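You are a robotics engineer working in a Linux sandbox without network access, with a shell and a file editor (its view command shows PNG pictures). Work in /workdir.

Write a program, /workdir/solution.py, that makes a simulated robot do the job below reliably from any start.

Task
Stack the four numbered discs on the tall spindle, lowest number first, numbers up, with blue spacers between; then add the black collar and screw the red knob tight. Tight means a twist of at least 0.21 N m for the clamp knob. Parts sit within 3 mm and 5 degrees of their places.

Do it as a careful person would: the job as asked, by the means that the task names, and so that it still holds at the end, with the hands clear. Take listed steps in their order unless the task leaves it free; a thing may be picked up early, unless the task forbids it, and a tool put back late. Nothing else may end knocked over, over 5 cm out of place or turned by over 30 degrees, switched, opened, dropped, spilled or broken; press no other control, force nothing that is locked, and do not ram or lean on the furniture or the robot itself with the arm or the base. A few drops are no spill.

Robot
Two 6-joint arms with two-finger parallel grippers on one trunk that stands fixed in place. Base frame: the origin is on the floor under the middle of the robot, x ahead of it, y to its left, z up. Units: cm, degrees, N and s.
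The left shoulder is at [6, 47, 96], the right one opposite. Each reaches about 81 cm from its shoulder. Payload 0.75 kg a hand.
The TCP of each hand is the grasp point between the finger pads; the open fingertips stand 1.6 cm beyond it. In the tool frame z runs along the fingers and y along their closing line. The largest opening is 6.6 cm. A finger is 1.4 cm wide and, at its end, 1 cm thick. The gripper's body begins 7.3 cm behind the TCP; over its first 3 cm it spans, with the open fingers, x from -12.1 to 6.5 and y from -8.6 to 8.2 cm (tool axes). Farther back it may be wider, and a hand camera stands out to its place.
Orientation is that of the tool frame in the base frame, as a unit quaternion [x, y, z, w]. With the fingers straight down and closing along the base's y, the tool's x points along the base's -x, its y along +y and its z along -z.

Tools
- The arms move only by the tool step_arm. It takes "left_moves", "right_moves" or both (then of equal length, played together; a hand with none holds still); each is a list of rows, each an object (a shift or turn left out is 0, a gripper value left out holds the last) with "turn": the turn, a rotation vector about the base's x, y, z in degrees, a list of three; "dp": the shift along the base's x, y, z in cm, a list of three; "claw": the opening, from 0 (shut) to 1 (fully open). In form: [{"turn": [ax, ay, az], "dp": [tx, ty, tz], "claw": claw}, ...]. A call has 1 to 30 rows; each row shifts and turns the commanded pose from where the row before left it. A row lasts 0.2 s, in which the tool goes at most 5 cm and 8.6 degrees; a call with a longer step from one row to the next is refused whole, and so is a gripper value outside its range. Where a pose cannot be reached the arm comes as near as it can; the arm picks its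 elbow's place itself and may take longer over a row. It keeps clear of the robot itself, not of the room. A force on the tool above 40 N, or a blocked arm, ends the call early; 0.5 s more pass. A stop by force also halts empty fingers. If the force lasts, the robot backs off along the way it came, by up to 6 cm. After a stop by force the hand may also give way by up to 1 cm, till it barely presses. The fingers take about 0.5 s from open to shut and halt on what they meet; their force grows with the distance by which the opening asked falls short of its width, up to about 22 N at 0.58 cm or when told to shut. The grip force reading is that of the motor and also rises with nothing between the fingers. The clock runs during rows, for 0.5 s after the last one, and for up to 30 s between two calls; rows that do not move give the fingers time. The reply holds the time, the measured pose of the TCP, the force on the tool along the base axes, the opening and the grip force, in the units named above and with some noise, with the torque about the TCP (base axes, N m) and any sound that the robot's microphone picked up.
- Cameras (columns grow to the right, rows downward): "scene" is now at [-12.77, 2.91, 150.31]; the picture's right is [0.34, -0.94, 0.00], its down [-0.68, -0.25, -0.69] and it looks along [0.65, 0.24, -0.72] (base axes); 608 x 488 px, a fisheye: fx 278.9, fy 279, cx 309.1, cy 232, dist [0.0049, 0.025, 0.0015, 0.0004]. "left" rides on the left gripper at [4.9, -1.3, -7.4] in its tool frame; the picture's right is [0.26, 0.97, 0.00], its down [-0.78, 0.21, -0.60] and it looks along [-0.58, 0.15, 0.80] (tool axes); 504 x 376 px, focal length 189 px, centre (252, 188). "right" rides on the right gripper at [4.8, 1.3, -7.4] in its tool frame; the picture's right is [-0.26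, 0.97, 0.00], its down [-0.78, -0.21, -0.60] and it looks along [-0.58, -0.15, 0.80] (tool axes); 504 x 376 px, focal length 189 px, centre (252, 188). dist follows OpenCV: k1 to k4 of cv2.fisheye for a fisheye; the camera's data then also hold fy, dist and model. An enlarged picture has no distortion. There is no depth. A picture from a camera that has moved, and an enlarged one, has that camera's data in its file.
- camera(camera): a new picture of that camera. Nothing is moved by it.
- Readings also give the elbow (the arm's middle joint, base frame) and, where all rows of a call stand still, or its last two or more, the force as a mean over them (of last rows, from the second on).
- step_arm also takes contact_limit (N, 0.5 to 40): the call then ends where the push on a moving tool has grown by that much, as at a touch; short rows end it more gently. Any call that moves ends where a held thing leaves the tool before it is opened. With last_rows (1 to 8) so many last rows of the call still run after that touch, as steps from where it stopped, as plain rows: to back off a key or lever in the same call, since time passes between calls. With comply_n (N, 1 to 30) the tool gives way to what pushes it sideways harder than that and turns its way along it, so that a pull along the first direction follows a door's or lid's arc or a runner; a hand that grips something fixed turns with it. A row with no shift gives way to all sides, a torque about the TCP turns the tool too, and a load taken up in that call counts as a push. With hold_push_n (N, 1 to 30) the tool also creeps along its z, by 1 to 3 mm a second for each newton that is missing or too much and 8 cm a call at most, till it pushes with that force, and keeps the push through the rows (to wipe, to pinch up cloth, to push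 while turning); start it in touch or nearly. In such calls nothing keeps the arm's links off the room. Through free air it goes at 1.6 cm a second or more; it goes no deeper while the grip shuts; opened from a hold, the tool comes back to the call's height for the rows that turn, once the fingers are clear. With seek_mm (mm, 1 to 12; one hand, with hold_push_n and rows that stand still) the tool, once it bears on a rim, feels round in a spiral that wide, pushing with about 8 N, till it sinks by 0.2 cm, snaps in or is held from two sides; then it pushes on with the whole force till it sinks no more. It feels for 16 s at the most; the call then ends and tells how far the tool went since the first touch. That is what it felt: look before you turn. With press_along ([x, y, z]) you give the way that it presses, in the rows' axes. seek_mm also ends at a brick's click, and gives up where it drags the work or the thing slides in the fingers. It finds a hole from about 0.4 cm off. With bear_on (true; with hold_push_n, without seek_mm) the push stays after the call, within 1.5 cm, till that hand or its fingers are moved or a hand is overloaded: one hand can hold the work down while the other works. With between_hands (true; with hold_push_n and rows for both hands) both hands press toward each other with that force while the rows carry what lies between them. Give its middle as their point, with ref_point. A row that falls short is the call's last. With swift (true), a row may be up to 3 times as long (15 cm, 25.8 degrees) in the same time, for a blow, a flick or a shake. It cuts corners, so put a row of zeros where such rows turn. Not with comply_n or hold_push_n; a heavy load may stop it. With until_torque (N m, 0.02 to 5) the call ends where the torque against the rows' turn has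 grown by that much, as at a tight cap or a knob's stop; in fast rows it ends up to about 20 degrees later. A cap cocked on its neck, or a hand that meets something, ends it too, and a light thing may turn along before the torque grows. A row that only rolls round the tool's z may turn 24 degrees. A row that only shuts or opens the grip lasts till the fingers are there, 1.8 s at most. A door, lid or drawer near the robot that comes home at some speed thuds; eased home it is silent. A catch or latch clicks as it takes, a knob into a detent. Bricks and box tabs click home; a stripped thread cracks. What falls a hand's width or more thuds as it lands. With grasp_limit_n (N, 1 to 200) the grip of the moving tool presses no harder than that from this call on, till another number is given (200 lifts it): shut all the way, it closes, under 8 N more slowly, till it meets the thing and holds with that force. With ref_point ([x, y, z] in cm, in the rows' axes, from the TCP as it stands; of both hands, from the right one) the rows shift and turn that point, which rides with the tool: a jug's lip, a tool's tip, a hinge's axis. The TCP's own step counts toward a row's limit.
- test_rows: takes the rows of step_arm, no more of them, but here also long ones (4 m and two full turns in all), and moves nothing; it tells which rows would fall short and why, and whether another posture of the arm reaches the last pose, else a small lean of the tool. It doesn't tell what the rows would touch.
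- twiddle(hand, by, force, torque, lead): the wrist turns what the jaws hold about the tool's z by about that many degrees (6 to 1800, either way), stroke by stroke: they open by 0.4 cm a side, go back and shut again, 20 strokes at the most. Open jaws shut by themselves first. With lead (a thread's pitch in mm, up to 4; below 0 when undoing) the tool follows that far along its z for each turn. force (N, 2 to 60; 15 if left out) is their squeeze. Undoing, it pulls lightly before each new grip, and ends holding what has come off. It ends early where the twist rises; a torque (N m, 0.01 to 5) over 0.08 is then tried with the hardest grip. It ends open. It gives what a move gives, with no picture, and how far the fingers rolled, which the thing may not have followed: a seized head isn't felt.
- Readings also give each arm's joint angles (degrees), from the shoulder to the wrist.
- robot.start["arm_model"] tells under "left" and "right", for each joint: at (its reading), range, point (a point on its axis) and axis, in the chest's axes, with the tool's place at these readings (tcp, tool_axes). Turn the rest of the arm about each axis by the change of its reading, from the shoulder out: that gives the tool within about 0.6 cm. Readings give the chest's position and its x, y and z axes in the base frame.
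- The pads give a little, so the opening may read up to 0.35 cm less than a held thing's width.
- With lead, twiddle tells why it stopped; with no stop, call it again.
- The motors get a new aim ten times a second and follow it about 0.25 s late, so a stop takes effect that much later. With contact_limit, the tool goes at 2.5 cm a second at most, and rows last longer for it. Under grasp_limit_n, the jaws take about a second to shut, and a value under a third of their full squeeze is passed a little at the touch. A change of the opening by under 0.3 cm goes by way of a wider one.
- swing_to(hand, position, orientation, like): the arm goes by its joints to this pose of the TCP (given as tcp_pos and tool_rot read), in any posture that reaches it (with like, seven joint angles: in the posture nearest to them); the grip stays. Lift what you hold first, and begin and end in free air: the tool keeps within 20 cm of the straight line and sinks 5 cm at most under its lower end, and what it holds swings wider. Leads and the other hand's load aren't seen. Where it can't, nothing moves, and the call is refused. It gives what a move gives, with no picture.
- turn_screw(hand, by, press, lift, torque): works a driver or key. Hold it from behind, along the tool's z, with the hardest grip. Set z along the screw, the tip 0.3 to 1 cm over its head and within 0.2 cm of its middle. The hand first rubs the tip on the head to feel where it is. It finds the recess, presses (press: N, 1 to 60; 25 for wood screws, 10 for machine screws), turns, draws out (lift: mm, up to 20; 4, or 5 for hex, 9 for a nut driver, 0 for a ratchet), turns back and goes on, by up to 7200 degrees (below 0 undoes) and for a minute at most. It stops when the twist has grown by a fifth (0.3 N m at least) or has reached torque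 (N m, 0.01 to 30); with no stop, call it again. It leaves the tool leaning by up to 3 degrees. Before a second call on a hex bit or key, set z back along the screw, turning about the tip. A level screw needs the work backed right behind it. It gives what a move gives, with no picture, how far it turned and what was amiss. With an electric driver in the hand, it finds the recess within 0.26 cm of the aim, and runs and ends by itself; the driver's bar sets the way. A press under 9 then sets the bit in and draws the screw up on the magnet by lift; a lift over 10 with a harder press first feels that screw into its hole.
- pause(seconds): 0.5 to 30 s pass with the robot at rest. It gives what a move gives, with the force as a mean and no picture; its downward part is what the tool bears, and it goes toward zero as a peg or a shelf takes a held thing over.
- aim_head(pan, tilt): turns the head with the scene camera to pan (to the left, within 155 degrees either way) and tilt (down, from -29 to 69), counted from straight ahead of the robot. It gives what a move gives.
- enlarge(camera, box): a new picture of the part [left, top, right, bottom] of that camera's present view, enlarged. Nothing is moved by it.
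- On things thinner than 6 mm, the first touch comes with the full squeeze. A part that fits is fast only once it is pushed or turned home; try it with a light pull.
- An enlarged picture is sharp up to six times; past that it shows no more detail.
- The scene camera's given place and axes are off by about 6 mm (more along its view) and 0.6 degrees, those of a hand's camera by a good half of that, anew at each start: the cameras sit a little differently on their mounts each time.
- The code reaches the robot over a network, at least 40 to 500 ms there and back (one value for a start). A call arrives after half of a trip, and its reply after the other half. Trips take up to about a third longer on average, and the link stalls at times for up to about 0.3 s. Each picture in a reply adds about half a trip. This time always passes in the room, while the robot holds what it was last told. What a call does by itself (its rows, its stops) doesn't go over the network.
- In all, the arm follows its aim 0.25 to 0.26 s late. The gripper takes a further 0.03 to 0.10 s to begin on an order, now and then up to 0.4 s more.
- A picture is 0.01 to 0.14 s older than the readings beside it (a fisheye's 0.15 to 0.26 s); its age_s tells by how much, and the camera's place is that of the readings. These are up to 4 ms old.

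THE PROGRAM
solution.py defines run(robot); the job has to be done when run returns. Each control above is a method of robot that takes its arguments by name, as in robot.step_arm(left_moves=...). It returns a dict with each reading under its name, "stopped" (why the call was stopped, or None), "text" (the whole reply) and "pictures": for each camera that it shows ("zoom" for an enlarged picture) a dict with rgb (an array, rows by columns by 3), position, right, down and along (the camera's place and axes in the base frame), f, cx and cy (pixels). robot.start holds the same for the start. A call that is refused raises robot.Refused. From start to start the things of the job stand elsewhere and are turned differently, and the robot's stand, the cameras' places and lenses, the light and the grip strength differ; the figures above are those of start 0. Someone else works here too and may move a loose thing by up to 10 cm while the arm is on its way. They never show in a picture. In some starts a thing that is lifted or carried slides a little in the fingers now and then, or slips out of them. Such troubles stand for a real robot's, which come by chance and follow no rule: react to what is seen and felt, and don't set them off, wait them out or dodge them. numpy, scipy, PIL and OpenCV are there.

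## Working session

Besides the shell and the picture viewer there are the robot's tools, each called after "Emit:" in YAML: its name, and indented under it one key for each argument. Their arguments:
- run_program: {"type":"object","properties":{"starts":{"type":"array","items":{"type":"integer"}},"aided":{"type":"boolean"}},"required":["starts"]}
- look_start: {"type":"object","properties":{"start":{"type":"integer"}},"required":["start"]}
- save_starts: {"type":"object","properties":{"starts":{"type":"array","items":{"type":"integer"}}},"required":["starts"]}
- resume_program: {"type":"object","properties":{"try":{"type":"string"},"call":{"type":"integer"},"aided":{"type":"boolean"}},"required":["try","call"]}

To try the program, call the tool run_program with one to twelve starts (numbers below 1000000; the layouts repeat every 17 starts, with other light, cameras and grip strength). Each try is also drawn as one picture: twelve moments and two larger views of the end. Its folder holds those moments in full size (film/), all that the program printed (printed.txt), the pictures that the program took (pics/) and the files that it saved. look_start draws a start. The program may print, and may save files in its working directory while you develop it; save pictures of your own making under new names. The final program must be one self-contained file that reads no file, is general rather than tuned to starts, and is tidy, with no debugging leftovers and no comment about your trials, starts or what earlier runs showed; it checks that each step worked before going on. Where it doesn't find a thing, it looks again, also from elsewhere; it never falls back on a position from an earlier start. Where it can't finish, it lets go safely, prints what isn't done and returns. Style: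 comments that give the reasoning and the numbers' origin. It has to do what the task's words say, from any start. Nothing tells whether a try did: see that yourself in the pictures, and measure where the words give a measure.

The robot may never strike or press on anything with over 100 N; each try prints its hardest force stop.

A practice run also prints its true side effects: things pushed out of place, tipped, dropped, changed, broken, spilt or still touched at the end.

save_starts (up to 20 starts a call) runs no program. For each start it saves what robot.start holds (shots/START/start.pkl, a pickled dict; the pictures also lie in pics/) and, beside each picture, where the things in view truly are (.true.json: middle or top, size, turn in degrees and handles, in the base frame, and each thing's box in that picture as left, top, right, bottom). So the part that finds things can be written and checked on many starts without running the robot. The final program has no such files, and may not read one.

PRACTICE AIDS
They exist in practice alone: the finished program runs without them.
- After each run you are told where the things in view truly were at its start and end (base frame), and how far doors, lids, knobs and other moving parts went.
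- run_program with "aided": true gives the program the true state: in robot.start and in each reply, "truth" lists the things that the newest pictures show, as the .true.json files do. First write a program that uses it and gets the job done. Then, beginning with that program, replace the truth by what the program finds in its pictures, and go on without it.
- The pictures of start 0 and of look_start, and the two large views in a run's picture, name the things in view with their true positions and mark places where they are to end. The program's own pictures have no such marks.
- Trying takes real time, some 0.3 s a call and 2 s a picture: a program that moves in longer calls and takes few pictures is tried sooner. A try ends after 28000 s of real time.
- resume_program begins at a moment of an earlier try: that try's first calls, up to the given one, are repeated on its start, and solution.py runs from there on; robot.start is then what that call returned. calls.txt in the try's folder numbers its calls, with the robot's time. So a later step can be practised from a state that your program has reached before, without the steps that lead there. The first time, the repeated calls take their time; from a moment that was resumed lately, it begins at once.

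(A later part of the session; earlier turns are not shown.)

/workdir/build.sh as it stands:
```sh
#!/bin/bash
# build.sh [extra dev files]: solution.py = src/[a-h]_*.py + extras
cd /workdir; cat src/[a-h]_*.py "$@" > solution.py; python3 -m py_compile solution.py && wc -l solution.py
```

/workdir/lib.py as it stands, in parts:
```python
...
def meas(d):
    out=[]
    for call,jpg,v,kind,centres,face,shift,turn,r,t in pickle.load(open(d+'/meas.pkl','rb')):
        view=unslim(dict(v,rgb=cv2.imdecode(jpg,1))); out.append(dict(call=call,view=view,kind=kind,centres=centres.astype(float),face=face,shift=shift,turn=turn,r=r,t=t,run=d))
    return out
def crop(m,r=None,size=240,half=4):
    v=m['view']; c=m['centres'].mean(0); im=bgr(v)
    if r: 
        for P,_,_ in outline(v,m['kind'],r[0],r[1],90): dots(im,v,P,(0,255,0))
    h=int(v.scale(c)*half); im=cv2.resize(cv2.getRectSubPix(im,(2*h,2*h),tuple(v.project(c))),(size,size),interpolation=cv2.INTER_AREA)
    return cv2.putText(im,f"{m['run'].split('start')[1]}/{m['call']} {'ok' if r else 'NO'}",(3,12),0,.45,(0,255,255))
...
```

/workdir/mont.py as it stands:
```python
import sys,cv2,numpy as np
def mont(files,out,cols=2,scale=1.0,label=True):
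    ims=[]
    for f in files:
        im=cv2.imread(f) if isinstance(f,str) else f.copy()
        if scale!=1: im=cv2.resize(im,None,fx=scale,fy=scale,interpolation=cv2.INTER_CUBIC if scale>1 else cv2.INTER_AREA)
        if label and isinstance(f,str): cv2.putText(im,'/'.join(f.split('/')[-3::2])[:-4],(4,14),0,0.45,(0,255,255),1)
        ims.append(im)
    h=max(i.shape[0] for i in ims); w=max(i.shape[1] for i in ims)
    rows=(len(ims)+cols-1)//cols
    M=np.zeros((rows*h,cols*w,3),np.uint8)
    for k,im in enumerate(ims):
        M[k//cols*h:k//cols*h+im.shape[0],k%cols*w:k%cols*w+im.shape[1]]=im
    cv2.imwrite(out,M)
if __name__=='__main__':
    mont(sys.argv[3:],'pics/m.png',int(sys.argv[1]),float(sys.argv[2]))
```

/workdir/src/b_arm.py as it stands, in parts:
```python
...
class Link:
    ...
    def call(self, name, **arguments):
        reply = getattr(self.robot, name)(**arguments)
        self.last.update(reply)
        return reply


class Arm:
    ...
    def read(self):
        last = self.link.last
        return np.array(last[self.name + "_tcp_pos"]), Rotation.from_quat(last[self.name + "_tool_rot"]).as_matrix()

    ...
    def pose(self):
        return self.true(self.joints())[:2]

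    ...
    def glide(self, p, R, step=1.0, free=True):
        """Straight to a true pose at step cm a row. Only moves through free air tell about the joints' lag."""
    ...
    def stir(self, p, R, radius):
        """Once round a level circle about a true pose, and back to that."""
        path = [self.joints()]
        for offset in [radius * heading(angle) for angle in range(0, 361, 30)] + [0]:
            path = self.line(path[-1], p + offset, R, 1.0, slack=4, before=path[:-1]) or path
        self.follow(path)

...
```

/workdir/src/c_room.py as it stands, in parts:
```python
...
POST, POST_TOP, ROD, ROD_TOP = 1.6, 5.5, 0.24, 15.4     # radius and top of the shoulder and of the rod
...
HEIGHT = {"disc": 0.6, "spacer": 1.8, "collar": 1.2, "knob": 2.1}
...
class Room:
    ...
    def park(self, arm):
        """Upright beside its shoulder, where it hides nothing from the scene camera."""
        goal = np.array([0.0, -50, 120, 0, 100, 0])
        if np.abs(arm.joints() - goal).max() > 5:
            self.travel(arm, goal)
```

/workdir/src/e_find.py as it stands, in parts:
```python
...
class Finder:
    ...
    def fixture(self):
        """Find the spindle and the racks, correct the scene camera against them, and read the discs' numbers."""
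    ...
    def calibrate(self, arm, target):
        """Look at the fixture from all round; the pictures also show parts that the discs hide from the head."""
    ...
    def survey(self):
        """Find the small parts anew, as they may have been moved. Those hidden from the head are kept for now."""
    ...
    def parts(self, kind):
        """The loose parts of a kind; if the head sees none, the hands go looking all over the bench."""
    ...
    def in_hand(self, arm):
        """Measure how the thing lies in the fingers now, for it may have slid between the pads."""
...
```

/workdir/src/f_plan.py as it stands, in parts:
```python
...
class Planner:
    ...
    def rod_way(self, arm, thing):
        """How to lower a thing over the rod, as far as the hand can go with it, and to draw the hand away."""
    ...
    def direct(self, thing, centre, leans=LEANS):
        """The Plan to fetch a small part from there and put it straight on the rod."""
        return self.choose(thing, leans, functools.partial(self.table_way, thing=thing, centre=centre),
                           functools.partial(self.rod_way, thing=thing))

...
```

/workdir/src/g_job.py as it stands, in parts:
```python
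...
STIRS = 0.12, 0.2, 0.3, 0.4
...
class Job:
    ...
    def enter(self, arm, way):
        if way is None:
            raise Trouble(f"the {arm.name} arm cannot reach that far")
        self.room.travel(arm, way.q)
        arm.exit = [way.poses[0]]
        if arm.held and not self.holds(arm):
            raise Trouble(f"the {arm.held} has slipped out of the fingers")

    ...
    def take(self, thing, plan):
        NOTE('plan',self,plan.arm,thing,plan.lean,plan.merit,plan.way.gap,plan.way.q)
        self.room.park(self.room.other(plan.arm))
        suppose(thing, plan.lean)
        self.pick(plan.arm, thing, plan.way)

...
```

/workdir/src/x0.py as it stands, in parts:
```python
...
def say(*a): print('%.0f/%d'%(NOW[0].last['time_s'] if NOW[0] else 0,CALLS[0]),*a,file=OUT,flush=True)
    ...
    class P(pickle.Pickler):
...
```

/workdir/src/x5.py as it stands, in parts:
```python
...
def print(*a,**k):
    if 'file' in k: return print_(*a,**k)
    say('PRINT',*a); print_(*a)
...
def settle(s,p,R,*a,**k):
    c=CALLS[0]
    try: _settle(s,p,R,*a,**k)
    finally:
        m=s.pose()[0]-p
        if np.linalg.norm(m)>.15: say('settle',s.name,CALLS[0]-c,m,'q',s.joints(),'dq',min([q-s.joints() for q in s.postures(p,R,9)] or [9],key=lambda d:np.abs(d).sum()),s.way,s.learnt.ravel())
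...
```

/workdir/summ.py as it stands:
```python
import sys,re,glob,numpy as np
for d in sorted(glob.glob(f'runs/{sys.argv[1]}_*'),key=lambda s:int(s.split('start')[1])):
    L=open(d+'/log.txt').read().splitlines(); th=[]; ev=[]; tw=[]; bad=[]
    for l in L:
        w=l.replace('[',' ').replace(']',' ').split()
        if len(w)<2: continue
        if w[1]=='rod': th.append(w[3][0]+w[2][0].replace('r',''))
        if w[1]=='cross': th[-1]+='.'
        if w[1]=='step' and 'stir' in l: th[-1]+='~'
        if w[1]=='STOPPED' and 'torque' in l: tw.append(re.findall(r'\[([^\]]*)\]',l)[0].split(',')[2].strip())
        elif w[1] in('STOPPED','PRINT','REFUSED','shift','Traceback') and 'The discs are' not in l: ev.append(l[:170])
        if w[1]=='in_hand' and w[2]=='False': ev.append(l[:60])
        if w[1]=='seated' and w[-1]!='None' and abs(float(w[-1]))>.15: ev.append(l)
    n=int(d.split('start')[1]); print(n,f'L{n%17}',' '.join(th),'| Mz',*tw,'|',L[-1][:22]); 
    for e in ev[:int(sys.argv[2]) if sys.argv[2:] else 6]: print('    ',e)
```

Emit:
run_program:
  starts: [105,89,112,71,103,110,111,113,114,118,120,121]
  aided: true

```text
start 105: the program ran to its end; ended at 932 s after 485 calls; force stops 0; side effects: none; picture: runs/029_start105/film.png
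truly, at the start (base frame, cm): numbered disc middle [51.8, -1.7, 85.8], turned -90.0 degrees; spacer middle [38.5, -24.5, 80.9], turned -90.0 degrees; numbered disc middle [39.8, 11.8, 85.8], turned -90.0 degrees; spacer middle [37.4, -34.6, 80.9], turned -178.0 degrees; numbered disc middle [39.8, -1.7, 85.8], turned -90.0 degrees; spacer middle [37.3, -45.3, 80.9], turned -31.0 degrees; numbered disc middle [51.8, 11.8, 85.8], turned -90.0 degrees; clamp collar middle [53.4, -29.3, 80.6], turned 59.0 degrees; clamp knob middle [37.7, -12.7, 81.0], turned 172.0 degrees
truly, at the end (base frame, cm): numbered disc middle [42.8, -15.6, 85.8], turned -123.0 degrees; spacer middle [42.8, -15.5, 87.0], turned -110.0 degrees; numbered disc middle [42.8, -15.5, 88.2], turned -59.0 degrees; spacer middle [42.8, -15.5, 89.4], turned -157.0 degrees; numbered disc middle [42.8, -15.5, 90.6], turned -152.0 degrees; spacer middle [42.7, -15.5, 91.8], turned 8.0 degrees; numbered disc middle [42.8, -15.5, 93.0], turned -85.0 degrees; clamp collar middle [42.8, -15.5, 93.9], turned 79.0 degrees; clamp knob middle [42.8, -15.5, 95.5], turned -170.0 degrees
truly, parts that move: enter key slides from 0 (shut) to 1 (open) mm: -0 at the start, -0 to -0 on the way, -0 at the end
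The discs are stacked and the knob is tight.

start 89: the program ran to its end; ended at 888 s after 484 calls; force stops 0; side effects: none; picture: runs/029_start89/film.png
truly, at the start (base frame, cm): numbered disc middle [51.8, -6.7, 85.8], turned -90.0 degrees; spacer middle [38.6, -31.0, 80.9], turned -90.0 degrees; numbered disc middle [39.8, 6.8, 85.8], turned -90.0 degrees; spacer middle [38.5, -35.7, 80.9], turned -90.0 degrees; numbered disc middle [39.8, -6.7, 85.8], turned -90.0 degrees; spacer middle [38.5, -41.9, 80.9], turned -90.0 degrees; numbered disc middle [51.8, 6.8, 85.8], turned -90.0 degrees; clamp collar middle [49.6, -18.0, 80.6], turned 120.0 degrees; clamp knob middle [45.3, -33.1, 81.0], turned 26.0 degrees
truly, at the end (base frame, cm): numbered disc middle [42.8, -20.5, 85.8], turned -132.0 degrees; spacer middle [42.8, -20.5, 87.0], turned -70.0 degrees; numbered disc middle [42.7, -20.5, 88.2], turned -45.0 degrees; spacer middle [42.8, -20.5, 89.4], turned -70.0 degrees; numbered disc middle [42.8, -20.6, 90.6], turned 162.0 degrees; spacer middle [42.8, -20.5, 91.8], turned -61.0 degrees; numbered disc middle [42.8, -20.5, 93.0], turned -89.0 degrees; clamp collar middle [42.8, -20.5, 93.9], turned 99.0 degrees; clamp knob middle [42.8, -20.5, 95.5], turned -2.0 degrees
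truly, parts that move: enter key slides from 0 (shut) to 1 (open) mm: -0 at the start, -0 to -0 on the way, -0 at the end
The discs are stacked and the knob is tight.

start 112: the program ran to its end; ended at 1045 s after 504 calls; force stops 0; side effects: none; picture: runs/029_start112/film.png
truly, at the start (base frame, cm): numbered disc middle [46.8, 8.3, 85.8], turned -90.0 degrees; spacer middle [33.5, -14.5, 80.9], turned -90.0 degrees; numbered disc middle [34.8, 21.8, 85.8], turned -90.0 degrees; spacer middle [36.0, -22.5, 80.9], turned 60.0 degrees; numbered disc middle [34.8, 8.3, 85.8], turned -90.0 degrees; spacer middle [44.7, -35.4, 80.9], turned 133.0 degrees; numbered disc middle [46.8, 21.8, 85.8], turned -90.0 degrees; clamp collar middle [43.3, -14.5, 80.6], turned 94.0 degrees; clamp knob middle [41.0, 5.1, 81.0], turned -23.0 degrees
truly, at the end (base frame, cm): numbered disc middle [37.8, -5.4, 85.8], turned -90.0 degrees; spacer middle [37.8, -5.5, 87.0], turned -111.0 degrees; numbered disc middle [37.8, -5.6, 88.2], turned -57.0 degrees; spacer middle [37.8, -5.5, 89.4], turned -21.0 degrees; numbered disc middle [37.9, -5.5, 90.6], turned -154.0 degrees; spacer middle [37.8, -5.5, 91.8], turned -68.0 degrees; numbered disc middle [37.8, -5.5, 93.0], turned -56.0 degrees; clamp collar middle [37.8, -5.5, 93.9], turned 83.0 degrees; clamp knob middle [37.8, -5.5, 95.5], turned 168.0 degrees
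truly, parts that move: enter key slides from 0 (shut) to 1 (open) mm: -0 at the start, -0 to -0 on the way, -0 at the end
the left arm stopped (left hand): the held thing left the tool; the commanded pose is now the measured one; trying again
The discs are stacked and the knob is tight.

start 71: the program ran to its end; ended at 873 s after 481 calls; force stops 0; side effects: none; picture: runs/029_start71/film.png
truly, at the start (base frame, cm): numbered disc middle [51.8, -1.7, 85.8], turned -90.0 degrees; spacer middle [38.5, -24.5, 80.9], turned -90.0 degrees; numbered disc middle [39.8, 11.8, 85.8], turned -90.0 degrees; spacer middle [37.4, -34.6, 80.9], turned -178.0 degrees; numbered disc middle [39.8, -1.7, 85.8], turned -90.0 degrees; spacer middle [37.3, -45.3, 80.9], turned -31.0 degrees; numbered disc middle [51.8, 11.8, 85.8], turned -90.0 degrees; clamp collar middle [53.4, -29.3, 80.6], turned 59.0 degrees; clamp knob middle [37.7, -12.7, 81.0], turned 172.0 degrees
truly, at the end (base frame, cm): numbered disc middle [42.8, -15.5, 85.8], turned -132.0 degrees; numbered disc middle [42.8, -15.5, 88.2], turned -59.0 degrees; spacer middle [42.8, -15.5, 89.4], turned -158.0 degrees; numbered disc middle [42.8, -15.5, 90.6], turned -154.0 degrees; spacer middle [42.8, -15.5, 91.8], turned 8.0 degrees; numbered disc middle [42.8, -15.5, 93.0], turned -75.0 degrees; clamp collar middle [42.8, -15.5, 93.9], turned 83.0 degrees; clamp knob middle [42.8, -15.5, 95.5], turned -1.0 degrees
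truly, parts that move: enter key slides from 0 (shut) to 1 (open) mm: -0 at the start, -0 to -0 on the way, -0 at the end
The discs are stacked and the knob is tight.

start 103: the program ran to its end; ended at 814 s after 439 calls; force stops 0; side effects: none; picture: runs/029_start103/film.png
truly, at the start (base frame, cm): numbered disc middle [41.8, -6.7, 85.8], turned -90.0 degrees; spacer middle [32.7, -30.6, 80.9], turned 106.0 degrees; numbered disc middle [29.8, 6.8, 85.8], turned -90.0 degrees; spacer middle [28.5, -35.7, 80.9], turned -90.0 degrees; numbered disc middle [29.8, -6.7, 85.8], turned -90.0 degrees; spacer middle [28.5, -41.9, 80.9], turned -90.0 degrees; numbered disc middle [41.8, 6.8, 85.8], turned -90.0 degrees; clamp collar middle [42.7, -41.7, 80.6], turned -171.0 degrees; clamp knob middle [39.4, -33.3, 81.0], turned -138.0 degrees
truly, at the end (base frame, cm): numbered disc middle [32.8, -20.5, 85.8], turned 179.0 degrees; spacer middle [32.8, -20.5, 87.0], turned 138.0 degrees; numbered disc middle [32.8, -20.6, 88.2], turned -156.0 degrees; spacer middle [32.8, -20.5, 89.4], turned -71.0 degrees; numbered disc middle [32.8, -20.6, 90.6], turned -179.0 degrees; spacer middle [32.8, -20.5, 91.8], turned -89.0 degrees; numbered disc middle [32.8, -20.5, 93.0], turned -110.0 degrees; clamp collar middle [32.8, -20.4, 93.9], turned -132.0 degrees; clamp knob middle [32.8, -20.5, 95.5], turned 173.0 degrees
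truly, parts that move: enter key slides from 0 (shut) to 1 (open) mm: -0 at the start, -0 to -0 on the way, -0 at the end
the spacer is no longer where it was seen; trying again
The discs are stacked and the knob is tight.

start 110: the program ran to its end; ended at 804 s after 477 calls; force stops 0; side effects: none; picture: runs/029_start110/film.png
truly, at the start (base frame, cm): numbered disc middle [46.8, -1.7, 85.8], turned -90.0 degrees; spacer middle [33.5, -24.5, 80.9], turned -90.0 degrees; numbered disc middle [34.8, 11.8, 85.8], turned -90.0 degrees; spacer middle [33.6, -32.7, 80.9], turned -90.0 degrees; numbered disc middle [34.8, -1.7, 85.8], turned -90.0 degrees; spacer middle [45.5, -47.2, 80.9], turned -132.0 degrees; numbered disc middle [46.8, 11.8, 85.8], turned -90.0 degrees; clamp collar middle [57.6, -7.4, 80.6], turned 163.0 degrees; clamp knob middle [56.5, -17.7, 81.0], turned 176.0 degrees
truly, at the end (base frame, cm): numbered disc middle [37.8, -15.6, 85.8], turned -109.0 degrees; numbered disc middle [37.8, -15.5, 88.2], turned -38.0 degrees; spacer middle [37.8, -15.5, 89.4], turned -70.0 degrees; numbered disc middle [37.8, -15.5, 90.6], turned -133.0 degrees; spacer middle [37.8, -15.5, 91.8], turned -91.0 degrees; numbered disc middle [37.9, -15.5, 93.0], turned -77.0 degrees; clamp collar middle [37.8, -15.5, 93.9], turned 177.0 degrees; clamp knob middle [49.1, -20.5, 81.0], turned 129.0 degrees
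truly, parts that move: enter key slides from 0 (shut) to 1 (open) mm: -0 at the start, -0 to -0 on the way, -0 at the end; laptop lid turns from 0 (shut) to 130 (open) degrees: 106 at the start, 106 to 106 on the way, 106 at the end
the knob does not lie on the stack; trying again
the fingers did not get the knob; trying again
the fingers did not get the knob; trying again
the fingers did not get the knob; trying again
the fingers did not get the knob; trying again
Not done: the fingers did not get the knob. On the spindle: disc 21, spacer, disc 22, spacer, disc 23, spacer, disc 24, collar, knob.

start 111: the program ran to its end; ended at 887 s after 489 calls; force stops 0; side effects: none; picture: runs/029_start111/film.png
truly, at the start (base frame, cm): numbered disc middle [46.8, -1.7, 85.8], turned -90.0 degrees; spacer middle [35.3, -25.9, 80.9], turned -115.0 degrees; numbered disc middle [34.8, 11.8, 85.8], turned -90.0 degrees; spacer middle [35.8, -31.7, 80.9], turned -98.0 degrees; numbered disc middle [34.8, -1.7, 85.8], turned -90.0 degrees; spacer middle [33.6, -43.2, 80.9], turned -118.0 degrees; numbered disc middle [46.8, 11.8, 85.8], turned -90.0 degrees; clamp collar middle [51.0, -19.6, 80.6], turned 173.0 degrees; clamp knob middle [48.3, -11.7, 81.0], turned 18.0 degrees
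truly, at the end (base frame, cm): numbered disc middle [37.8, -15.5, 85.8], turned -109.0 degrees; numbered disc middle [37.8, -15.5, 88.2], turned -25.0 degrees; numbered disc middle [37.8, -15.6, 90.6], turned -129.0 degrees; numbered disc middle [37.9, -15.5, 93.0], turned -80.0 degrees; clamp collar middle [37.8, -15.4, 93.9], turned -179.0 degrees; clamp knob middle [37.8, -15.5, 95.5], turned 32.0 degrees
truly, parts that move: enter key slides from 0 (shut) to 1 (open) mm: -0 at the start, -0 to -0 on the way, -0 at the end
The discs are stacked and the knob is tight.

start 113: the program ran to its end; ended at 827 s after 467 calls; force stops 0; side effects: none; picture: runs/029_start113/film.png
truly, at the start (base frame, cm): numbered disc middle [41.8, -6.7, 85.8], turned -90.0 degrees; spacer middle [28.5, -29.5, 80.9], turned -90.0 degrees; numbered disc middle [29.8, 6.8, 85.8], turned -90.0 degrees; spacer middle [28.5, -35.7, 80.9], turned -90.0 degrees; numbered disc middle [29.8, -6.7, 85.8], turned -90.0 degrees; spacer middle [27.1, -46.8, 80.9], turned -175.0 degrees; numbered disc middle [41.8, 6.8, 85.8], turned -90.0 degrees; clamp collar middle [41.6, -41.4, 80.6], turned 54.0 degrees; clamp knob middle [25.0, -20.8, 81.0], turned 73.0 degrees
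truly, at the end (base frame, cm): numbered disc middle [32.8, -20.5, 85.8], turned -129.0 degrees; numbered disc middle [32.8, -20.5, 88.2], turned -109.0 degrees; spacer middle [32.8, -20.5, 89.4], turned -71.0 degrees; numbered disc middle [32.9, -20.5, 90.6], turned -140.0 degrees; spacer middle [32.8, -20.5, 91.8], turned -136.0 degrees; numbered disc middle [32.9, -20.5, 93.0], turned -99.0 degrees; clamp collar middle [32.8, -20.5, 93.9], turned 96.0 degrees; clamp knob middle [32.8, -20.5, 95.5], turned 59.0 degrees
truly, parts that move: enter key slides from 0 (shut) to 1 (open) mm: -0 at the start, -0 to -0 on the way, -0 at the end
the right arm stopped in row 7 (right hand): the held thing left the tool; the commanded pose is now the measured one; trying again
The discs are stacked and the knob is tight.

start 114: the program ran to its end; ended at 793 s after 443 calls; force stops 0; side effects: none; picture: runs/029_start114/film.png
truly, at the start (base frame, cm): numbered disc middle [41.8, -6.7, 85.8], turned -90.0 degrees; spacer middle [28.5, -29.5, 80.9], turned -90.0 degrees; numbered disc middle [29.8, 6.8, 85.8], turned -90.0 degrees; spacer middle [28.5, -35.7, 80.9], turned -90.0 degrees; numbered disc middle [29.8, -6.7, 85.8], turned -90.0 degrees; spacer middle [26.7, -43.5, 80.9], turned -91.0 degrees; numbered disc middle [41.8, 6.8, 85.8], turned -90.0 degrees; clamp collar middle [44.9, -36.5, 80.6], turned -24.0 degrees; clamp knob middle [36.5, -46.0, 81.0], turned -125.0 degrees
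truly, at the end (base frame, cm): numbered disc middle [32.8, -20.6, 85.8], turned -165.0 degrees; numbered disc middle [32.8, -20.6, 88.2], turned -148.0 degrees; spacer middle [32.8, -20.5, 89.4], turned -70.0 degrees; numbered disc middle [32.8, -20.5, 90.6], turned -169.0 degrees; spacer middle [32.8, -20.5, 91.8], turned -61.0 degrees; numbered disc middle [32.8, -20.5, 93.0], turned -105.0 degrees; clamp collar middle [32.8, -20.5, 93.9], turned 6.0 degrees; clamp knob middle [32.8, -20.5, 95.5], turned -133.0 degrees
truly, parts that move: enter key slides from 0 (shut) to 1 (open) mm: -0 at the start, -0 to -0 on the way, -0 at the end
The discs are stacked and the knob is tight.

start 118: the program ran to its end; ended at 810 s after 474 calls; force stops 0; side effects: none; picture: runs/029_start118/film.png
truly, at the start (base frame, cm): numbered disc middle [46.8, -1.7, 85.8], turned -90.0 degrees; spacer middle [33.5, -24.5, 80.9], turned -90.0 degrees; numbered disc middle [34.8, 11.8, 85.8], turned -90.0 degrees; spacer middle [33.3, -35.0, 80.9], turned 96.0 degrees; numbered disc middle [34.8, -1.7, 85.8], turned -90.0 degrees; spacer middle [34.6, -46.9, 80.9], turned 105.0 degrees; numbered disc middle [46.8, 11.8, 85.8], turned -90.0 degrees; clamp collar middle [40.3, 1.3, 80.6], turned 135.0 degrees; clamp knob middle [43.6, -39.4, 81.0], turned 85.0 degrees
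truly, at the end (base frame, cm): numbered disc middle [37.8, -15.6, 85.8], turned -107.0 degrees; numbered disc middle [37.8, -15.6, 88.2], turned -26.0 degrees; spacer middle [37.8, -15.5, 89.4], turned 119.0 degrees; numbered disc middle [37.8, -15.6, 90.6], turned -134.0 degrees; spacer middle [37.8, -15.5, 91.8], turned 140.0 degrees; numbered disc middle [37.8, -15.5, 93.0], turned -77.0 degrees; clamp collar middle [37.8, -15.5, 93.9], turned 124.0 degrees; clamp knob middle [37.8, -15.5, 95.5], turned 63.0 degrees
truly, parts that move: enter key slides from 0 (shut) to 1 (open) mm: -0 at the start, -0 to -0 on the way, -0 at the end
the left arm stopped in row 7 (left hand): the held thing left the tool; the commanded pose is now the measured one; trying again
The discs are stacked and the knob is tight.

start 120: the program ran to its end; ended at 890 s after 431 calls; force stops 0; side effects: none; picture: runs/029_start120/film.png
truly, at the start (base frame, cm): numbered disc middle [41.8, -6.7, 85.8], turned -90.0 degrees; spacer middle [32.7, -30.6, 80.9], turned 106.0 degrees; numbered disc middle [29.8, 6.8, 85.8], turned -90.0 degrees; spacer middle [28.5, -35.7, 80.9], turned -90.0 degrees; numbered disc middle [29.8, -6.7, 85.8], turned -90.0 degrees; spacer middle [28.5, -41.9, 80.9], turned -90.0 degrees; numbered disc middle [41.8, 6.8, 85.8], turned -90.0 degrees; clamp collar middle [42.7, -41.7, 80.6], turned -171.0 degrees; clamp knob middle [39.4, -33.3, 81.0], turned -138.0 degrees
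truly, at the end (base frame, cm): numbered disc middle [32.8, -20.5, 85.8], turned 180.0 degrees; spacer middle [32.8, -20.5, 87.0], turned 136.0 degrees; numbered disc middle [32.8, -20.5, 88.2], turned -157.0 degrees; spacer middle [32.8, -20.5, 89.4], turned -70.0 degrees; numbered disc middle [32.8, -20.5, 90.6], turned -178.0 degrees; spacer middle [32.8, -20.5, 91.8], turned -61.0 degrees; numbered disc middle [32.9, -20.5, 93.0], turned -108.0 degrees; clamp collar middle [32.7, -20.5, 93.9], turned -132.0 degrees; clamp knob middle [32.8, -20.5, 95.5], turned -167.0 degrees
truly, parts that move: enter key slides from 0 (shut) to 1 (open) mm: -0 at the start, -0 to -0 on the way, -0 at the end
The discs are stacked and the knob is tight.

start 121: the program ran to its end; ended at 1024 s after 501 calls; force stops 0; side effects: none; picture: runs/029_start121/film.png
truly, at the start (base frame, cm): numbered disc middle [41.8, 3.3, 85.8], turned -90.0 degrees; spacer middle [28.7, -17.3, 80.9], turned 99.0 degrees; numbered disc middle [29.8, 16.8, 85.8], turned -90.0 degrees; spacer middle [28.5, -25.7, 80.9], turned -90.0 degrees; numbered disc middle [29.8, 3.3, 85.8], turned -90.0 degrees; spacer middle [28.5, -31.9, 80.9], turned -90.0 degrees; numbered disc middle [41.8, 16.8, 85.8], turned -90.0 degrees; clamp collar middle [36.7, 3.2, 80.6], turned 45.0 degrees; clamp knob middle [34.0, -34.4, 81.0], turned 152.0 degrees
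truly, at the end (base frame, cm): numbered disc middle [32.8, -10.5, 85.8], turned -89.0 degrees; spacer middle [32.8, -10.5, 91.8], turned 108.0 degrees; numbered disc middle [32.8, -10.5, 88.2], turned -28.0 degrees; spacer middle [32.8, -10.6, 87.0], turned -91.0 degrees; numbered disc middle [32.8, -10.5, 90.6], turned -120.0 degrees; spacer middle [32.8, -10.5, 89.4], turned -71.0 degrees; numbered disc middle [32.8, -10.6, 93.0], turned -69.0 degrees; clamp collar middle [32.8, -10.5, 93.9], turned 174.0 degrees; clamp knob middle [32.8, -10.5, 95.5], turned 141.0 degrees
truly, parts that move: enter key slides from 0 (shut) to 1 (open) mm: -0 at the start, -0 to -0 on the way, -0 at the end
The discs are stacked and the knob is tight.
```

```bash
cd /workdir && python3 summ.py 029; awk '/plan right knob/{f=1} f' runs/029_start110/log.txt | cut -c1-190 | head -60; for n in 112 113 118; do echo == $n; grep -B5 -A8 -m1 "left the tool" runs/029_start$n/log.txt | cut -c1-150; done
```

```text
71 L3 d. s.~~ d. s. d. s. d. c. k.~ | Mz -0.26 -0.37 -0.33 | 873/481 cpu 167.716363
     89/55 shift right knob [ 42.25 -43.    81.05]
89 L4 d. s. d. s. d. s.~ d. c. k. | Mz -0.16 -0.29 -0.3 | 888/484 cpu 174.655535
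     90/55 shift right collar [ 41.25 -50.    80.6 ]
103 L1 d. s. d. s. d. s.~ d. c. k. | Mz -0.24 -0.24 -0.37 | 814/439 cpu 155.793716
     354/217 PRINT the spacer is no longer where it was seen; trying again
105 L3 d. s. d. s. d. s. d. c. k. | Mz -0.24 -0.35 -0.29 | 932/485 cpu 170.141419
     94/55 shift right knob [ 42.5  -41.    81.05]
110 L8 d.~ s. d. s. d. s. d. c.~ k. k. | Mz | 804/477 cpu 201.003350
     559/369 PRINT the knob does not lie on the stack; trying again
     559/373 shift left knob [40.25 -3.   81.05]
     692/433 PRINT the fingers did not get the knob; trying again
     717/443 PRINT the fingers did not get the knob; trying again
     742/453 PRINT the fingers did not get the knob; trying again
     766/463 PRINT the fingers did not get the knob; trying again
111 L9 d. s.~ d. s.~~~~. d. s.~ d. c. k. | Mz -0.25 -0.22 -0.37 | 887/489 cpu 167.456072
     93/55 shift right knob [ 41.   -45.    81.05]
112 L10 d. s. d. s. d. s.~ d. c.~ kl. | Mz -0.25 -0.32 -0.29 | 1045/504 cpu 268.30997
     530/283 in_hand False [-0.03  0.    4.23] [-0. -1.  0.] 0.01
     534/284 STOPPED swing_to stopped (left hand): the held thing left the tool; the commanded pose is now the measured 
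     535/285 PRINT the left arm stopped (left hand): the held thing left the tool; the commanded pose is now the measured one; trying again
     674/370 shift left knob [41.   12.   81.05]
113 L11 d. s. d. s. d. s. d. c. k. | Mz -0.12 -0.28 -0.3 | 827/467 cpu 164.328732
     88/54 shift right knob [ 32.5  -51.    81.05]
     146/77 STOPPED step_arm stopped in row 7 (right hand): the held thing left the tool; the commanded pose is now the ([-0.19, 0.27, -0.01], [7.2, 6.2, 6.2])
     147/78 PRINT the right arm stopped in row 7 (right hand): the held thing left the tool; the commanded pose is now the measured one; trying again
114 L12 d. s. d. s. d. s. d. c. k. | Mz -0.17 -0.27 -0.39 | 793/443 cpu 143.113451
118 L16 d. s. d. s. d. s.~~ d. c. k. | Mz -0.24 -0.33 -0.4 | 810/474 cpu 162.253330
     211/130 STOPPED step_arm stopped in row 7 (left hand): the held thing left the tool; the commanded pose is now the  ([0.25, 0.29, 0.01], [3.2, -4.3, 4.0])
     212/131 PRINT the left arm stopped in row 7 (left hand): the held thing left the tool; the commanded pose is now the measured one; trying again
120 L1 d. s. d. s. d. s. d. c. k. | Mz -0.15 -0.29 -0.35 | 890/431 cpu 149.263244
121 L2 d. s.~ d. s.~~ d. s. d. cl.~ k.~ | Mz -0.18 -0.26 -0.34 | 1024/501 cpu 236.66429
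     96/53 shift right spacer [ 32.5 -40.5  80.9]
     584/332 shift left collar [36.  22.5 80.6]
515/340 plan right knob 15 1.466 4.39 [ 29.52  36.56  69.98   2.42  57.46 168.05]
530/343   measure knob [ 0.98 46.    1.  ] [ 55.99 -17.25  81.06] vs guess [-0.17 -0.12  0.01] err [-0.51  0.45  0.06]
532/345   measure knob [ 1. 43.  1.] [ 55.99 -17.21  81.04] vs guess [ 0.02  0.06 -0.02] err [-0.51  0.49  0.04]
536/350   measure knob [ 1. 52.  1.] [ 55.95 -17.25  81.08] vs guess [-0.01 -0.02  0.04] err [-0.55  0.45  0.08]
538/351 closed right knob 3.07 [-0.07 -0.    1.09]
540/352 rod right knob (np.float64(1.9257677781248423), array([ 43.41,   7.29,  92.5 ,   4.22,  64.53, 161.81]))
545/356   measure knob [ 0.83 46.    1.  ] [ 37.   -14.95  97.52] vs guess [-0.2  -0.01 -0.18] err [-0.7   0.35 -0.28]
545/356 in_hand True [-0.22 -0.16  1.24] [ 0.25 -0.   -0.97] 3.07
550/361 cross right knob [-0.14 -0.08 -0.13]
550/362 step right knob 0.05 [0.02 0.02 0.25]
551/363 step right knob -0.1 [ 0.07  0.02 -0.03]
552/364 step right knob -0.25 [ 0.02 -0.   -0.13]
553/365 step right knob -0.4 [ 0.02  0.04 -0.33]
559/369   measure knob [0.01 0.   0.  ] None vs guess None err None
559/369 seated None knob None
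559/369 PRINT the knob does not lie on the stack; trying again
559/370   measure knob [0. 0. 0.] None vs guess None err None
559/370 seated None knob None
559/373 survey knob[50.84 13.28]
559/373 shift left knob [40.25 -3.   81.05]
559/373 plan left knob 15 0.049 1.262 [  41.96   36.49   70.22  -11.39   61.89 -139.96]
598/376   measure knob [ 0.97 53.    1.  ] [51.19 13.25 81.  ] vs guess [ 0.37 -0.01 -0.04] err [-0.51  0.55  0.  ]
600/378   measure knob [ 0.94 39.    5.  ] [51.19 13.31 80.94] vs guess [ 0.02  0.08 -0.06] err [-0.51  0.61 -0.06]
606/383   measure knob [ 0.97 42.    1.  ] [51.17 13.27 80.89] vs guess [ 0.   -0.01 -0.05] err [-0.53  0.57 -0.11]
607/384 closed left knob 3.06 [-0.11  0.    1.02]
611/387   measure knob [ 0.94 46.    1.  ] [39.05 -2.03 87.45] vs guess [-0.03 -0.04 -0.18] err [-0.55  0.57 -0.45]
611/387 in_hand True [-0.16  0.05  1.2 ] [ 0.26  0.   -0.97] 3.06
621/392 plan right knob 0 0.844 1.411 [51.87 45.87 51.21  0.   81.63 12.21]
631/396   measure knob [ 0.88 26.    5.  ] [40.23 -3.12 81.04] vs guess [ 0.   -0.1  -0.01] err [-0.57  0.48  0.04]
634/398   measure knob [ 0.83 24.    5.  ] [40.11 -3.12 81.02] vs guess [-0.1   0.02 -0.02] err [-0.69  0.48  0.02]
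639/403   measure knob [ 0.75 24.    5.  ] [40.04 -3.12 81.  ] vs guess [-0.06  0.02 -0.02] err [-0.76  0.48 -0.  ]
641/404 closed right knob 3.05 [-0.13  0.    0.8 ]
644/405 rod right knob (np.float64(1.9100557784927528), array([45.31, 17.27, 77.65, -0.13, 84.11, 15.89]))
649/409   measure knob [ 0.98 56.    1.  ] [ 37.44 -14.84  97.19] vs guess [ 0.16  0.13 -0.41] err [-0.56  0.46 -0.51]
649/409 in_hand True [-0.33  0.04  1.21] [ 0.03 -0.   -1.  ] 3.05
654/415 cross right knob [-0.04  0.03  0.07]
655/416 step right knob 0.05 [-0.06 -0.14 -0.25]
656/417 step right knob -0.1 [-0.   -0.07 -0.08]
657/418 step right knob -0.25 [ 0.04 -0.02 -0.33]
662/422   measure knob [ 0.84 43.    1.  ] [ 37.29 -14.93  96.01] vs guess [0.04 0.07 0.03] err [-0.51  0.57 -0.49]
662/422 seated None knob 0.008
662/422 stroke right knob 31 [ 45.24  18.39  83.22  -0.02  77.14 -96.45] [45.24 18.39 83.22 -0.02 77.14 83.55]
674/427 closed right knob 3.09 [ 0.07 -0.    0.86]
682/429 twist right knob 0.15 False 180.291 0.1
692/433 PRINT the fingers did not get the knob; trying again
704/437 stroke right knob 31 [ 45.24  18.39  83.22  -0.02  77.14 -96.45] [45.24 18.39 83.22 -0.02 77.14 83.55]
717/443 PRINT the fingers did not get the knob; trying again
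729/447 stroke right knob 31 [ 45.24  18.39  83.22  -0.02  77.14 -96.45] [45.24 18.39 83.22 -0.02 77.14 83.55]
742/453 PRINT the fingers did not get the knob; trying again
754/457 stroke right knob 31 [ 45.24  18.39  83.22  -0.02  77.14 -96.45] [45.24 18.39 83.22 -0.02 77.14 83.55]
766/463 PRINT the fingers did not get the knob; trying again
779/467 stroke right knob 31 [ 45.24  18.39  83.22  -0.02  77.14 -96.45] [45.24 18.39 83.22 -0.02 77.14 83.55]
791/473 PRINT Not done: the fingers did not get the knob. On the spindle: disc 21, spacer, disc 22, spacer, disc 23, spacer, disc 24, collar, knob.
804/477 cpu 201.003350554
== 112
498/276 in_rack disc 24 True [0.   0.05 0.  ]
498/276 plan left disc 24 (np.float64(5.632087735836811), array([ 33.8 ,  25.99,  70.97,  -5.81,  83.3 , -59.07]))
528/281 closed left disc 24 0.6 [-0.03  0.    4.23]
530/283   measure disc [ 0.38 12.    5.  ] None vs guess None err None
530/283 in_hand False [-0.03  0.    4.23] [-0. -1.  0.] 0.01
534/284 STOPPED swing_to stopped (left hand): the held thing left the tool; the commanded pose is now the measured 
535/285 PRINT the left arm stopped (left hand): the held thing left the tool; the commanded pose is now the measured one; trying again
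538/289 survey collar[ 43.55 -14.91] knob[41.37  4.76]
538/290 in_rack disc 24 True [0.  0.1 0. ]
538/290 plan left disc 24 (np.float64(5.632087735836779), array([ 33.75,  25.93,  71.06,  -5.81,  83.27, -59.12]))
569/297 closed left disc 24 0.58 [ 0.14 -0.    4.21]
572/299   measure disc [ 0.83 49.    1.  ] [47.03 21.67 92.63] vs guess [ 0.  -0.   0.1] err [ 0.23 -0.43  0.03]
572/299 in_hand True [0.11 0.   4.09] [-0. -1.  0.] 0.58
575/301   measure disc [ 0.81 36.    5.  ] [ 33.04   0.05 107.88] vs guess [ 0.02 -0.06  0.12] err [ 0.24 -0.55  0.18]
== 113
119/63 closed right knob 3.02 [-0.09 -0.    0.68]
126/67   measure knob [ 0.94 43.    1.  ] [ 32.48 -51.04  87.96] vs guess [-0.07 -0.08 -0.13] err [ 0.08 -0.54  0.06]
126/67 in_hand True [-0.08  0.1   0.81] [-0.01  0.   -1.  ] 3.02
135/71 plan right disc 21 (np.float64(5.5513722125270535), array([ 45.9 ,  32.98,  60.01,   4.76,  80.93, -43.71]))
144/76 closed right disc 21 0.58 [0.02 0.   4.27]
146/77 STOPPED step_arm stopped in row 7 (right hand): the held thing left the tool; the commanded pose is now the ([-0.19, 0.27, -0.01], [7.2, 6.2, 6
147/78 PRINT the right arm stopped in row 7 (right hand): the held thing left the tool; the commanded pose is now the measured one; trying again
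149/82 survey spacer[ 27.32 -47.21] spacer[ 28.8  -36.17] spacer[ 28.79 -29.96] collar[ 41.87 -41.85] knob[ 32.89 -50.83]
149/83 in_rack disc 21 True [0.  0.3 0. ]
149/83 plan right disc 21 (np.float64(5.551372212527085), array([ 46.17,  33.6 ,  58.94,   4.72,  81.34, -43.37]))
171/90 closed right disc 21 0.58 [0.04 0.   4.26]
173/92   measure disc [ 0.78 42.    1.  ] [42.06 -6.82 92.53] vs guess [ 0.    0.12 -0.03] err [ 0.16 -0.42 -0.07]
173/92 in_hand True [-0.09 -0.    4.3 ] [-0.  1. -0.] 0.58
173/92 rod right disc 21 (np.float64(2.3036414509842333), array([ 12.38,  33.62,  96.32,  66.05, 114.65, -42.46]))
== 118
189/118 seated None spacer -0.002
189/121 survey spacer[ 34.35 -46.79] spacer[ 33.06 -34.94] knob[ 43.41 -39.38] collar[39.99  1.29]
189/122 in_rack disc 22 True [ 0.   -0.05  0.  ]
189/122 plan left disc 22 (np.float64(5.632087735836768), array([ 51.45,  20.34,  79.62,  -1.7 ,  79.53, -40.22]))
209/129 closed left disc 22 0.59 [-0.09  0.    4.29]
211/130 STOPPED step_arm stopped in row 7 (left hand): the held thing left the tool; the commanded pose is now the  ([0.25, 0.29, 0.01], [3.2, -4.3, 4
212/131 PRINT the left arm stopped in row 7 (left hand): the held thing left the tool; the commanded pose is now the measured one; trying again
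214/135 survey spacer[ 34.35 -46.79] spacer[ 33.06 -34.94] knob[ 43.41 -39.38] collar[39.99  1.29]
214/136 in_rack disc 22 True [0.  0.3 0. ]
214/136 plan left disc 22 (np.float64(5.632087735836781), array([ 51.17,  19.81,  80.45,  -1.7 ,  79.24, -40.5 ]))
232/141 closed left disc 22 0.6 [0.09 0.   4.3 ]
234/143   measure disc [ 0.77 41.    2.  ] [34.58 12.42 92.47] vs guess [ 0.    0.04 -0.03] err [-0.32  0.02 -0.03]
234/143 in_hand True [0.11 0.   4.31] [-0.01 -1.   -0.  ] 0.6
238/146   measure disc [ 0.75 35.    5.  ] [ 32.98   0.6  107.7 ] vs guess [0.02 0.44 0.04] err [-0.42  0.4  -0.  ]
```

```bash
cd /workdir && python3 - <<'E'
exec(open('lib.py').read())
M=[m for m in meas('runs/029_start110') if m['kind']=='knob' and m['call']>=343]
mont([crop(m,m['r'],300,3.2) for m in M],'pics/m.png',5)
for m in M: print(m['call'],m['t'] and (m['t']['centre'],{k:v for k,v in m['t'].items() if k not in('name','centre','box','size')}))
E
```

```text
343 ([56.5, -17.7, 81.0], {'yaw': 176.0, 'tilt': 0, 'foot_top_z': [80.0, 82.1]})
345 ([56.5, -17.7, 81.0], {'yaw': 176.0, 'tilt': 0, 'foot_top_z': [80.0, 82.1]})
350 ([56.5, -17.7, 81.0], {'yaw': 176.0, 'tilt': 0, 'foot_top_z': [80.0, 82.1]})
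356 ([37.7, -15.3, 97.8], {'yaw': -164.0, 'tilt': 2, 'foot_top_z': [96.7, 99.0]})
369 ([51.7, 12.7, 81.0], {'yaw': 96.0, 'tilt': 180, 'foot_top_z': [80.0, 82.1]})
370 ([51.7, 12.7, 81.0], {'yaw': 96.0, 'tilt': 180, 'foot_top_z': [80.0, 82.1]})
376 ([51.7, 12.7, 81.0], {'yaw': 96.0, 'tilt': 180, 'foot_top_z': [80.0, 82.1]})
378 ([51.7, 12.7, 81.0], {'yaw': 96.0, 'tilt': 180, 'foot_top_z': [80.0, 82.1]})
383 ([51.7, 12.7, 81.0], {'yaw': 96.0, 'tilt': 180, 'foot_top_z': [80.0, 82.1]})
387 ([39.6, -2.6, 87.9], {'yaw': 57.0, 'tilt': 180, 'foot_top_z': [86.8, 88.9]})
396 ([40.8, -3.6, 81.0], {'yaw': 57.0, 'tilt': 180, 'foot_top_z': [80.0, 82.1]})
398 ([40.8, -3.6, 81.0], {'yaw': 57.0, 'tilt': 180, 'foot_top_z': [80.0, 82.1]})
403 ([40.8, -3.6, 81.0], {'yaw': 57.0, 'tilt': 180, 'foot_top_z': [80.0, 82.1]})
409 ([38.0, -15.3, 97.7], {'yaw': 46.0, 'tilt': 179, 'foot_top_z': [96.6, 98.7]})
422 ([37.8, -15.5, 96.5], {'yaw': 46.0, 'tilt': 180, 'foot_top_z': [95.4, 97.5]})
```

View /workdir/pics/m.png

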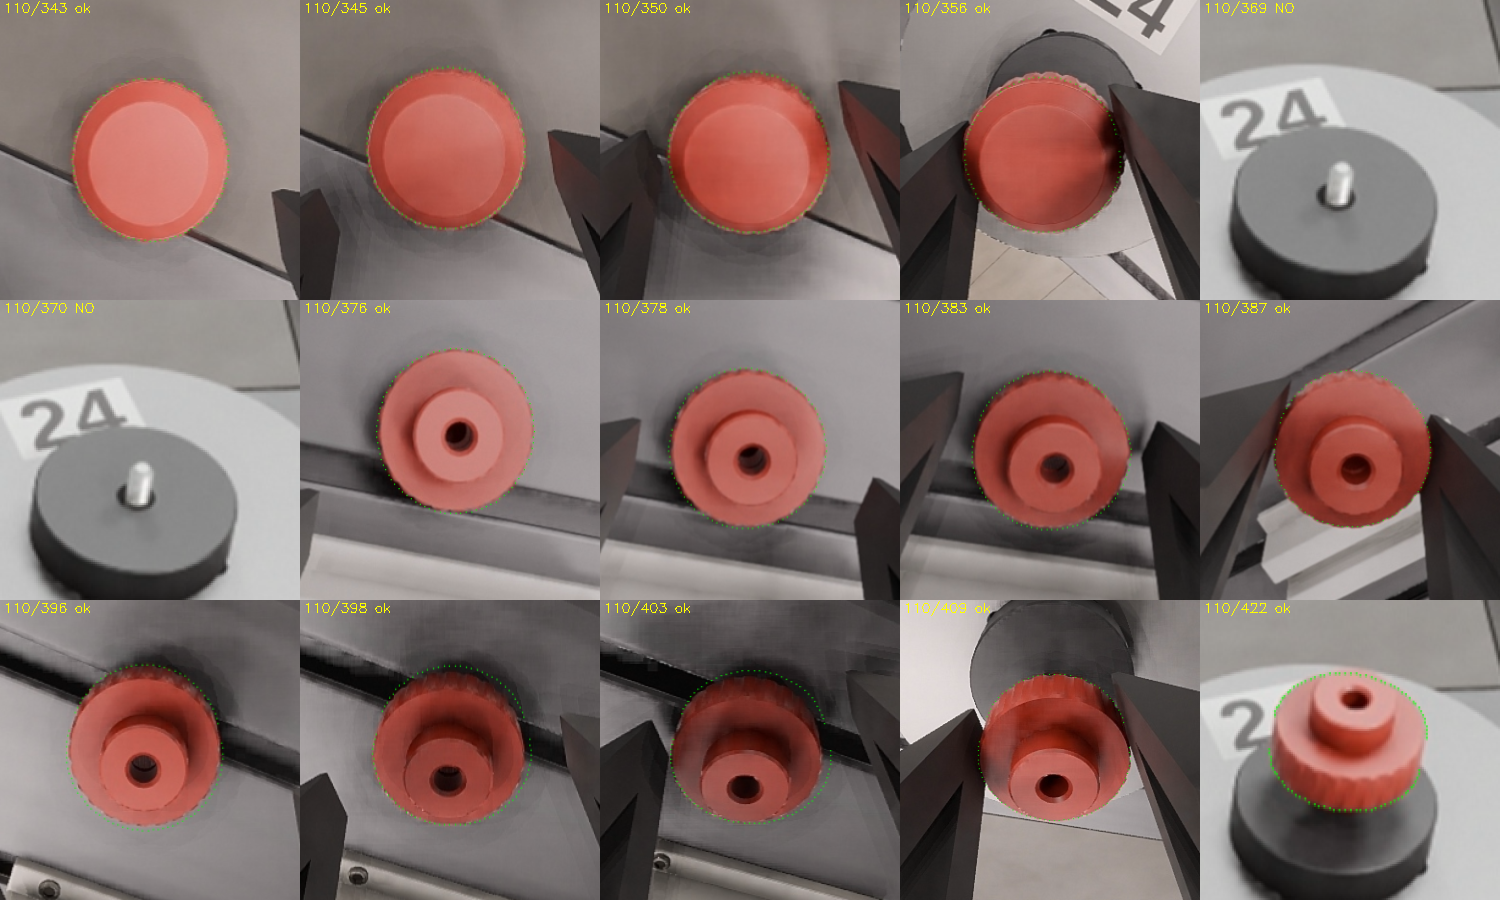

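```bash
cd /workdir; cat > src/x10.py <<'E'
def run(robot):
  try:
    job=Job(robot); room,finder,P=job.room,job.finder,job.planner
    for a in(job.right,job.left): room.park(a)
    finder.fixture(); finder.survey(); finder.calibrate(job.right,[0,0,2])
    th=finder.parts('knob')[0]; plan=P.direct(th,th.centre); job.take(th,plan); arm=plan.arm
    way=P.rod_way(arm,th); R=way.poses[0][1]; job.enter(arm,way)
    middle=room.foot+(ROD_TOP+HEIGHT['knob']/2)*Z
    miss=lambda:(lambda p,A:p+A@th.place-middle)(*arm.pose())
    F=lambda:np.array(job.link.last[arm.name+'_contact_force'])
    def wiggle(tag,amp=.5):
        p,_=arm.pose()
        for ax in (R[:,1],np.cross(R[:,1],Z)):
            out=[]
            for s in(1,-1,0):
                arm.glide(p+s*amp*ax,R,.25,free=False); out.append(miss()); out.append(F().round())
            say(tag,'travel %.2f'%((out[0]-out[2])@ax),*out)
            if tag!='free': break
    for off in (.5*R[:,1],-.5*R[:,1],0*X,0*X):
        arm.glide(middle+1.2*Z-R@th.place,R,.6); finder.in_hand(arm); aim=middle+off-R@th.place
        arm.settle(aim+.8*Z,R); wiggle('free'); arm.settle(aim+.8*Z,R)
        for h in(.6,.4,.2):
            arm.glide(aim+h*Z,R,free=False); aim-=.6*(miss()-off-h*Z)
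        stirs=[] if off.any() else list(STIRS); h=.2
        while h>-1.2:
            if miss()[2]-h<.3: h-=.15; arm.glide(aim+h*Z,R,free=False); say('step',round(h,2),miss(),F())
            elif stirs and miss()[2]>-.3: arm.stir(aim+h*Z,R,stirs.pop(0)); say('stir',miss())
            else: break
        wiggle('TIP' if off.any() else 'SEAT')
        r=job.link.call('camera',camera='scene'); say([(t['centre'],t['tilt']) for t in r['truth'] if 'knob' in t['name']])
        p,_=arm.pose()
        for k in(.25,.5): arm.glide(p+k*Z,R,.25,free=False); say('pull',k,arm.pose()[0]-p,F())
        if (arm.pose()[0]-p)[2]<.2: break
  except Exception: say(traceback.format_exc())
E
./build.sh src/x0.py src/x5.py src/x10.py
```

```text
1765 solution.py
```

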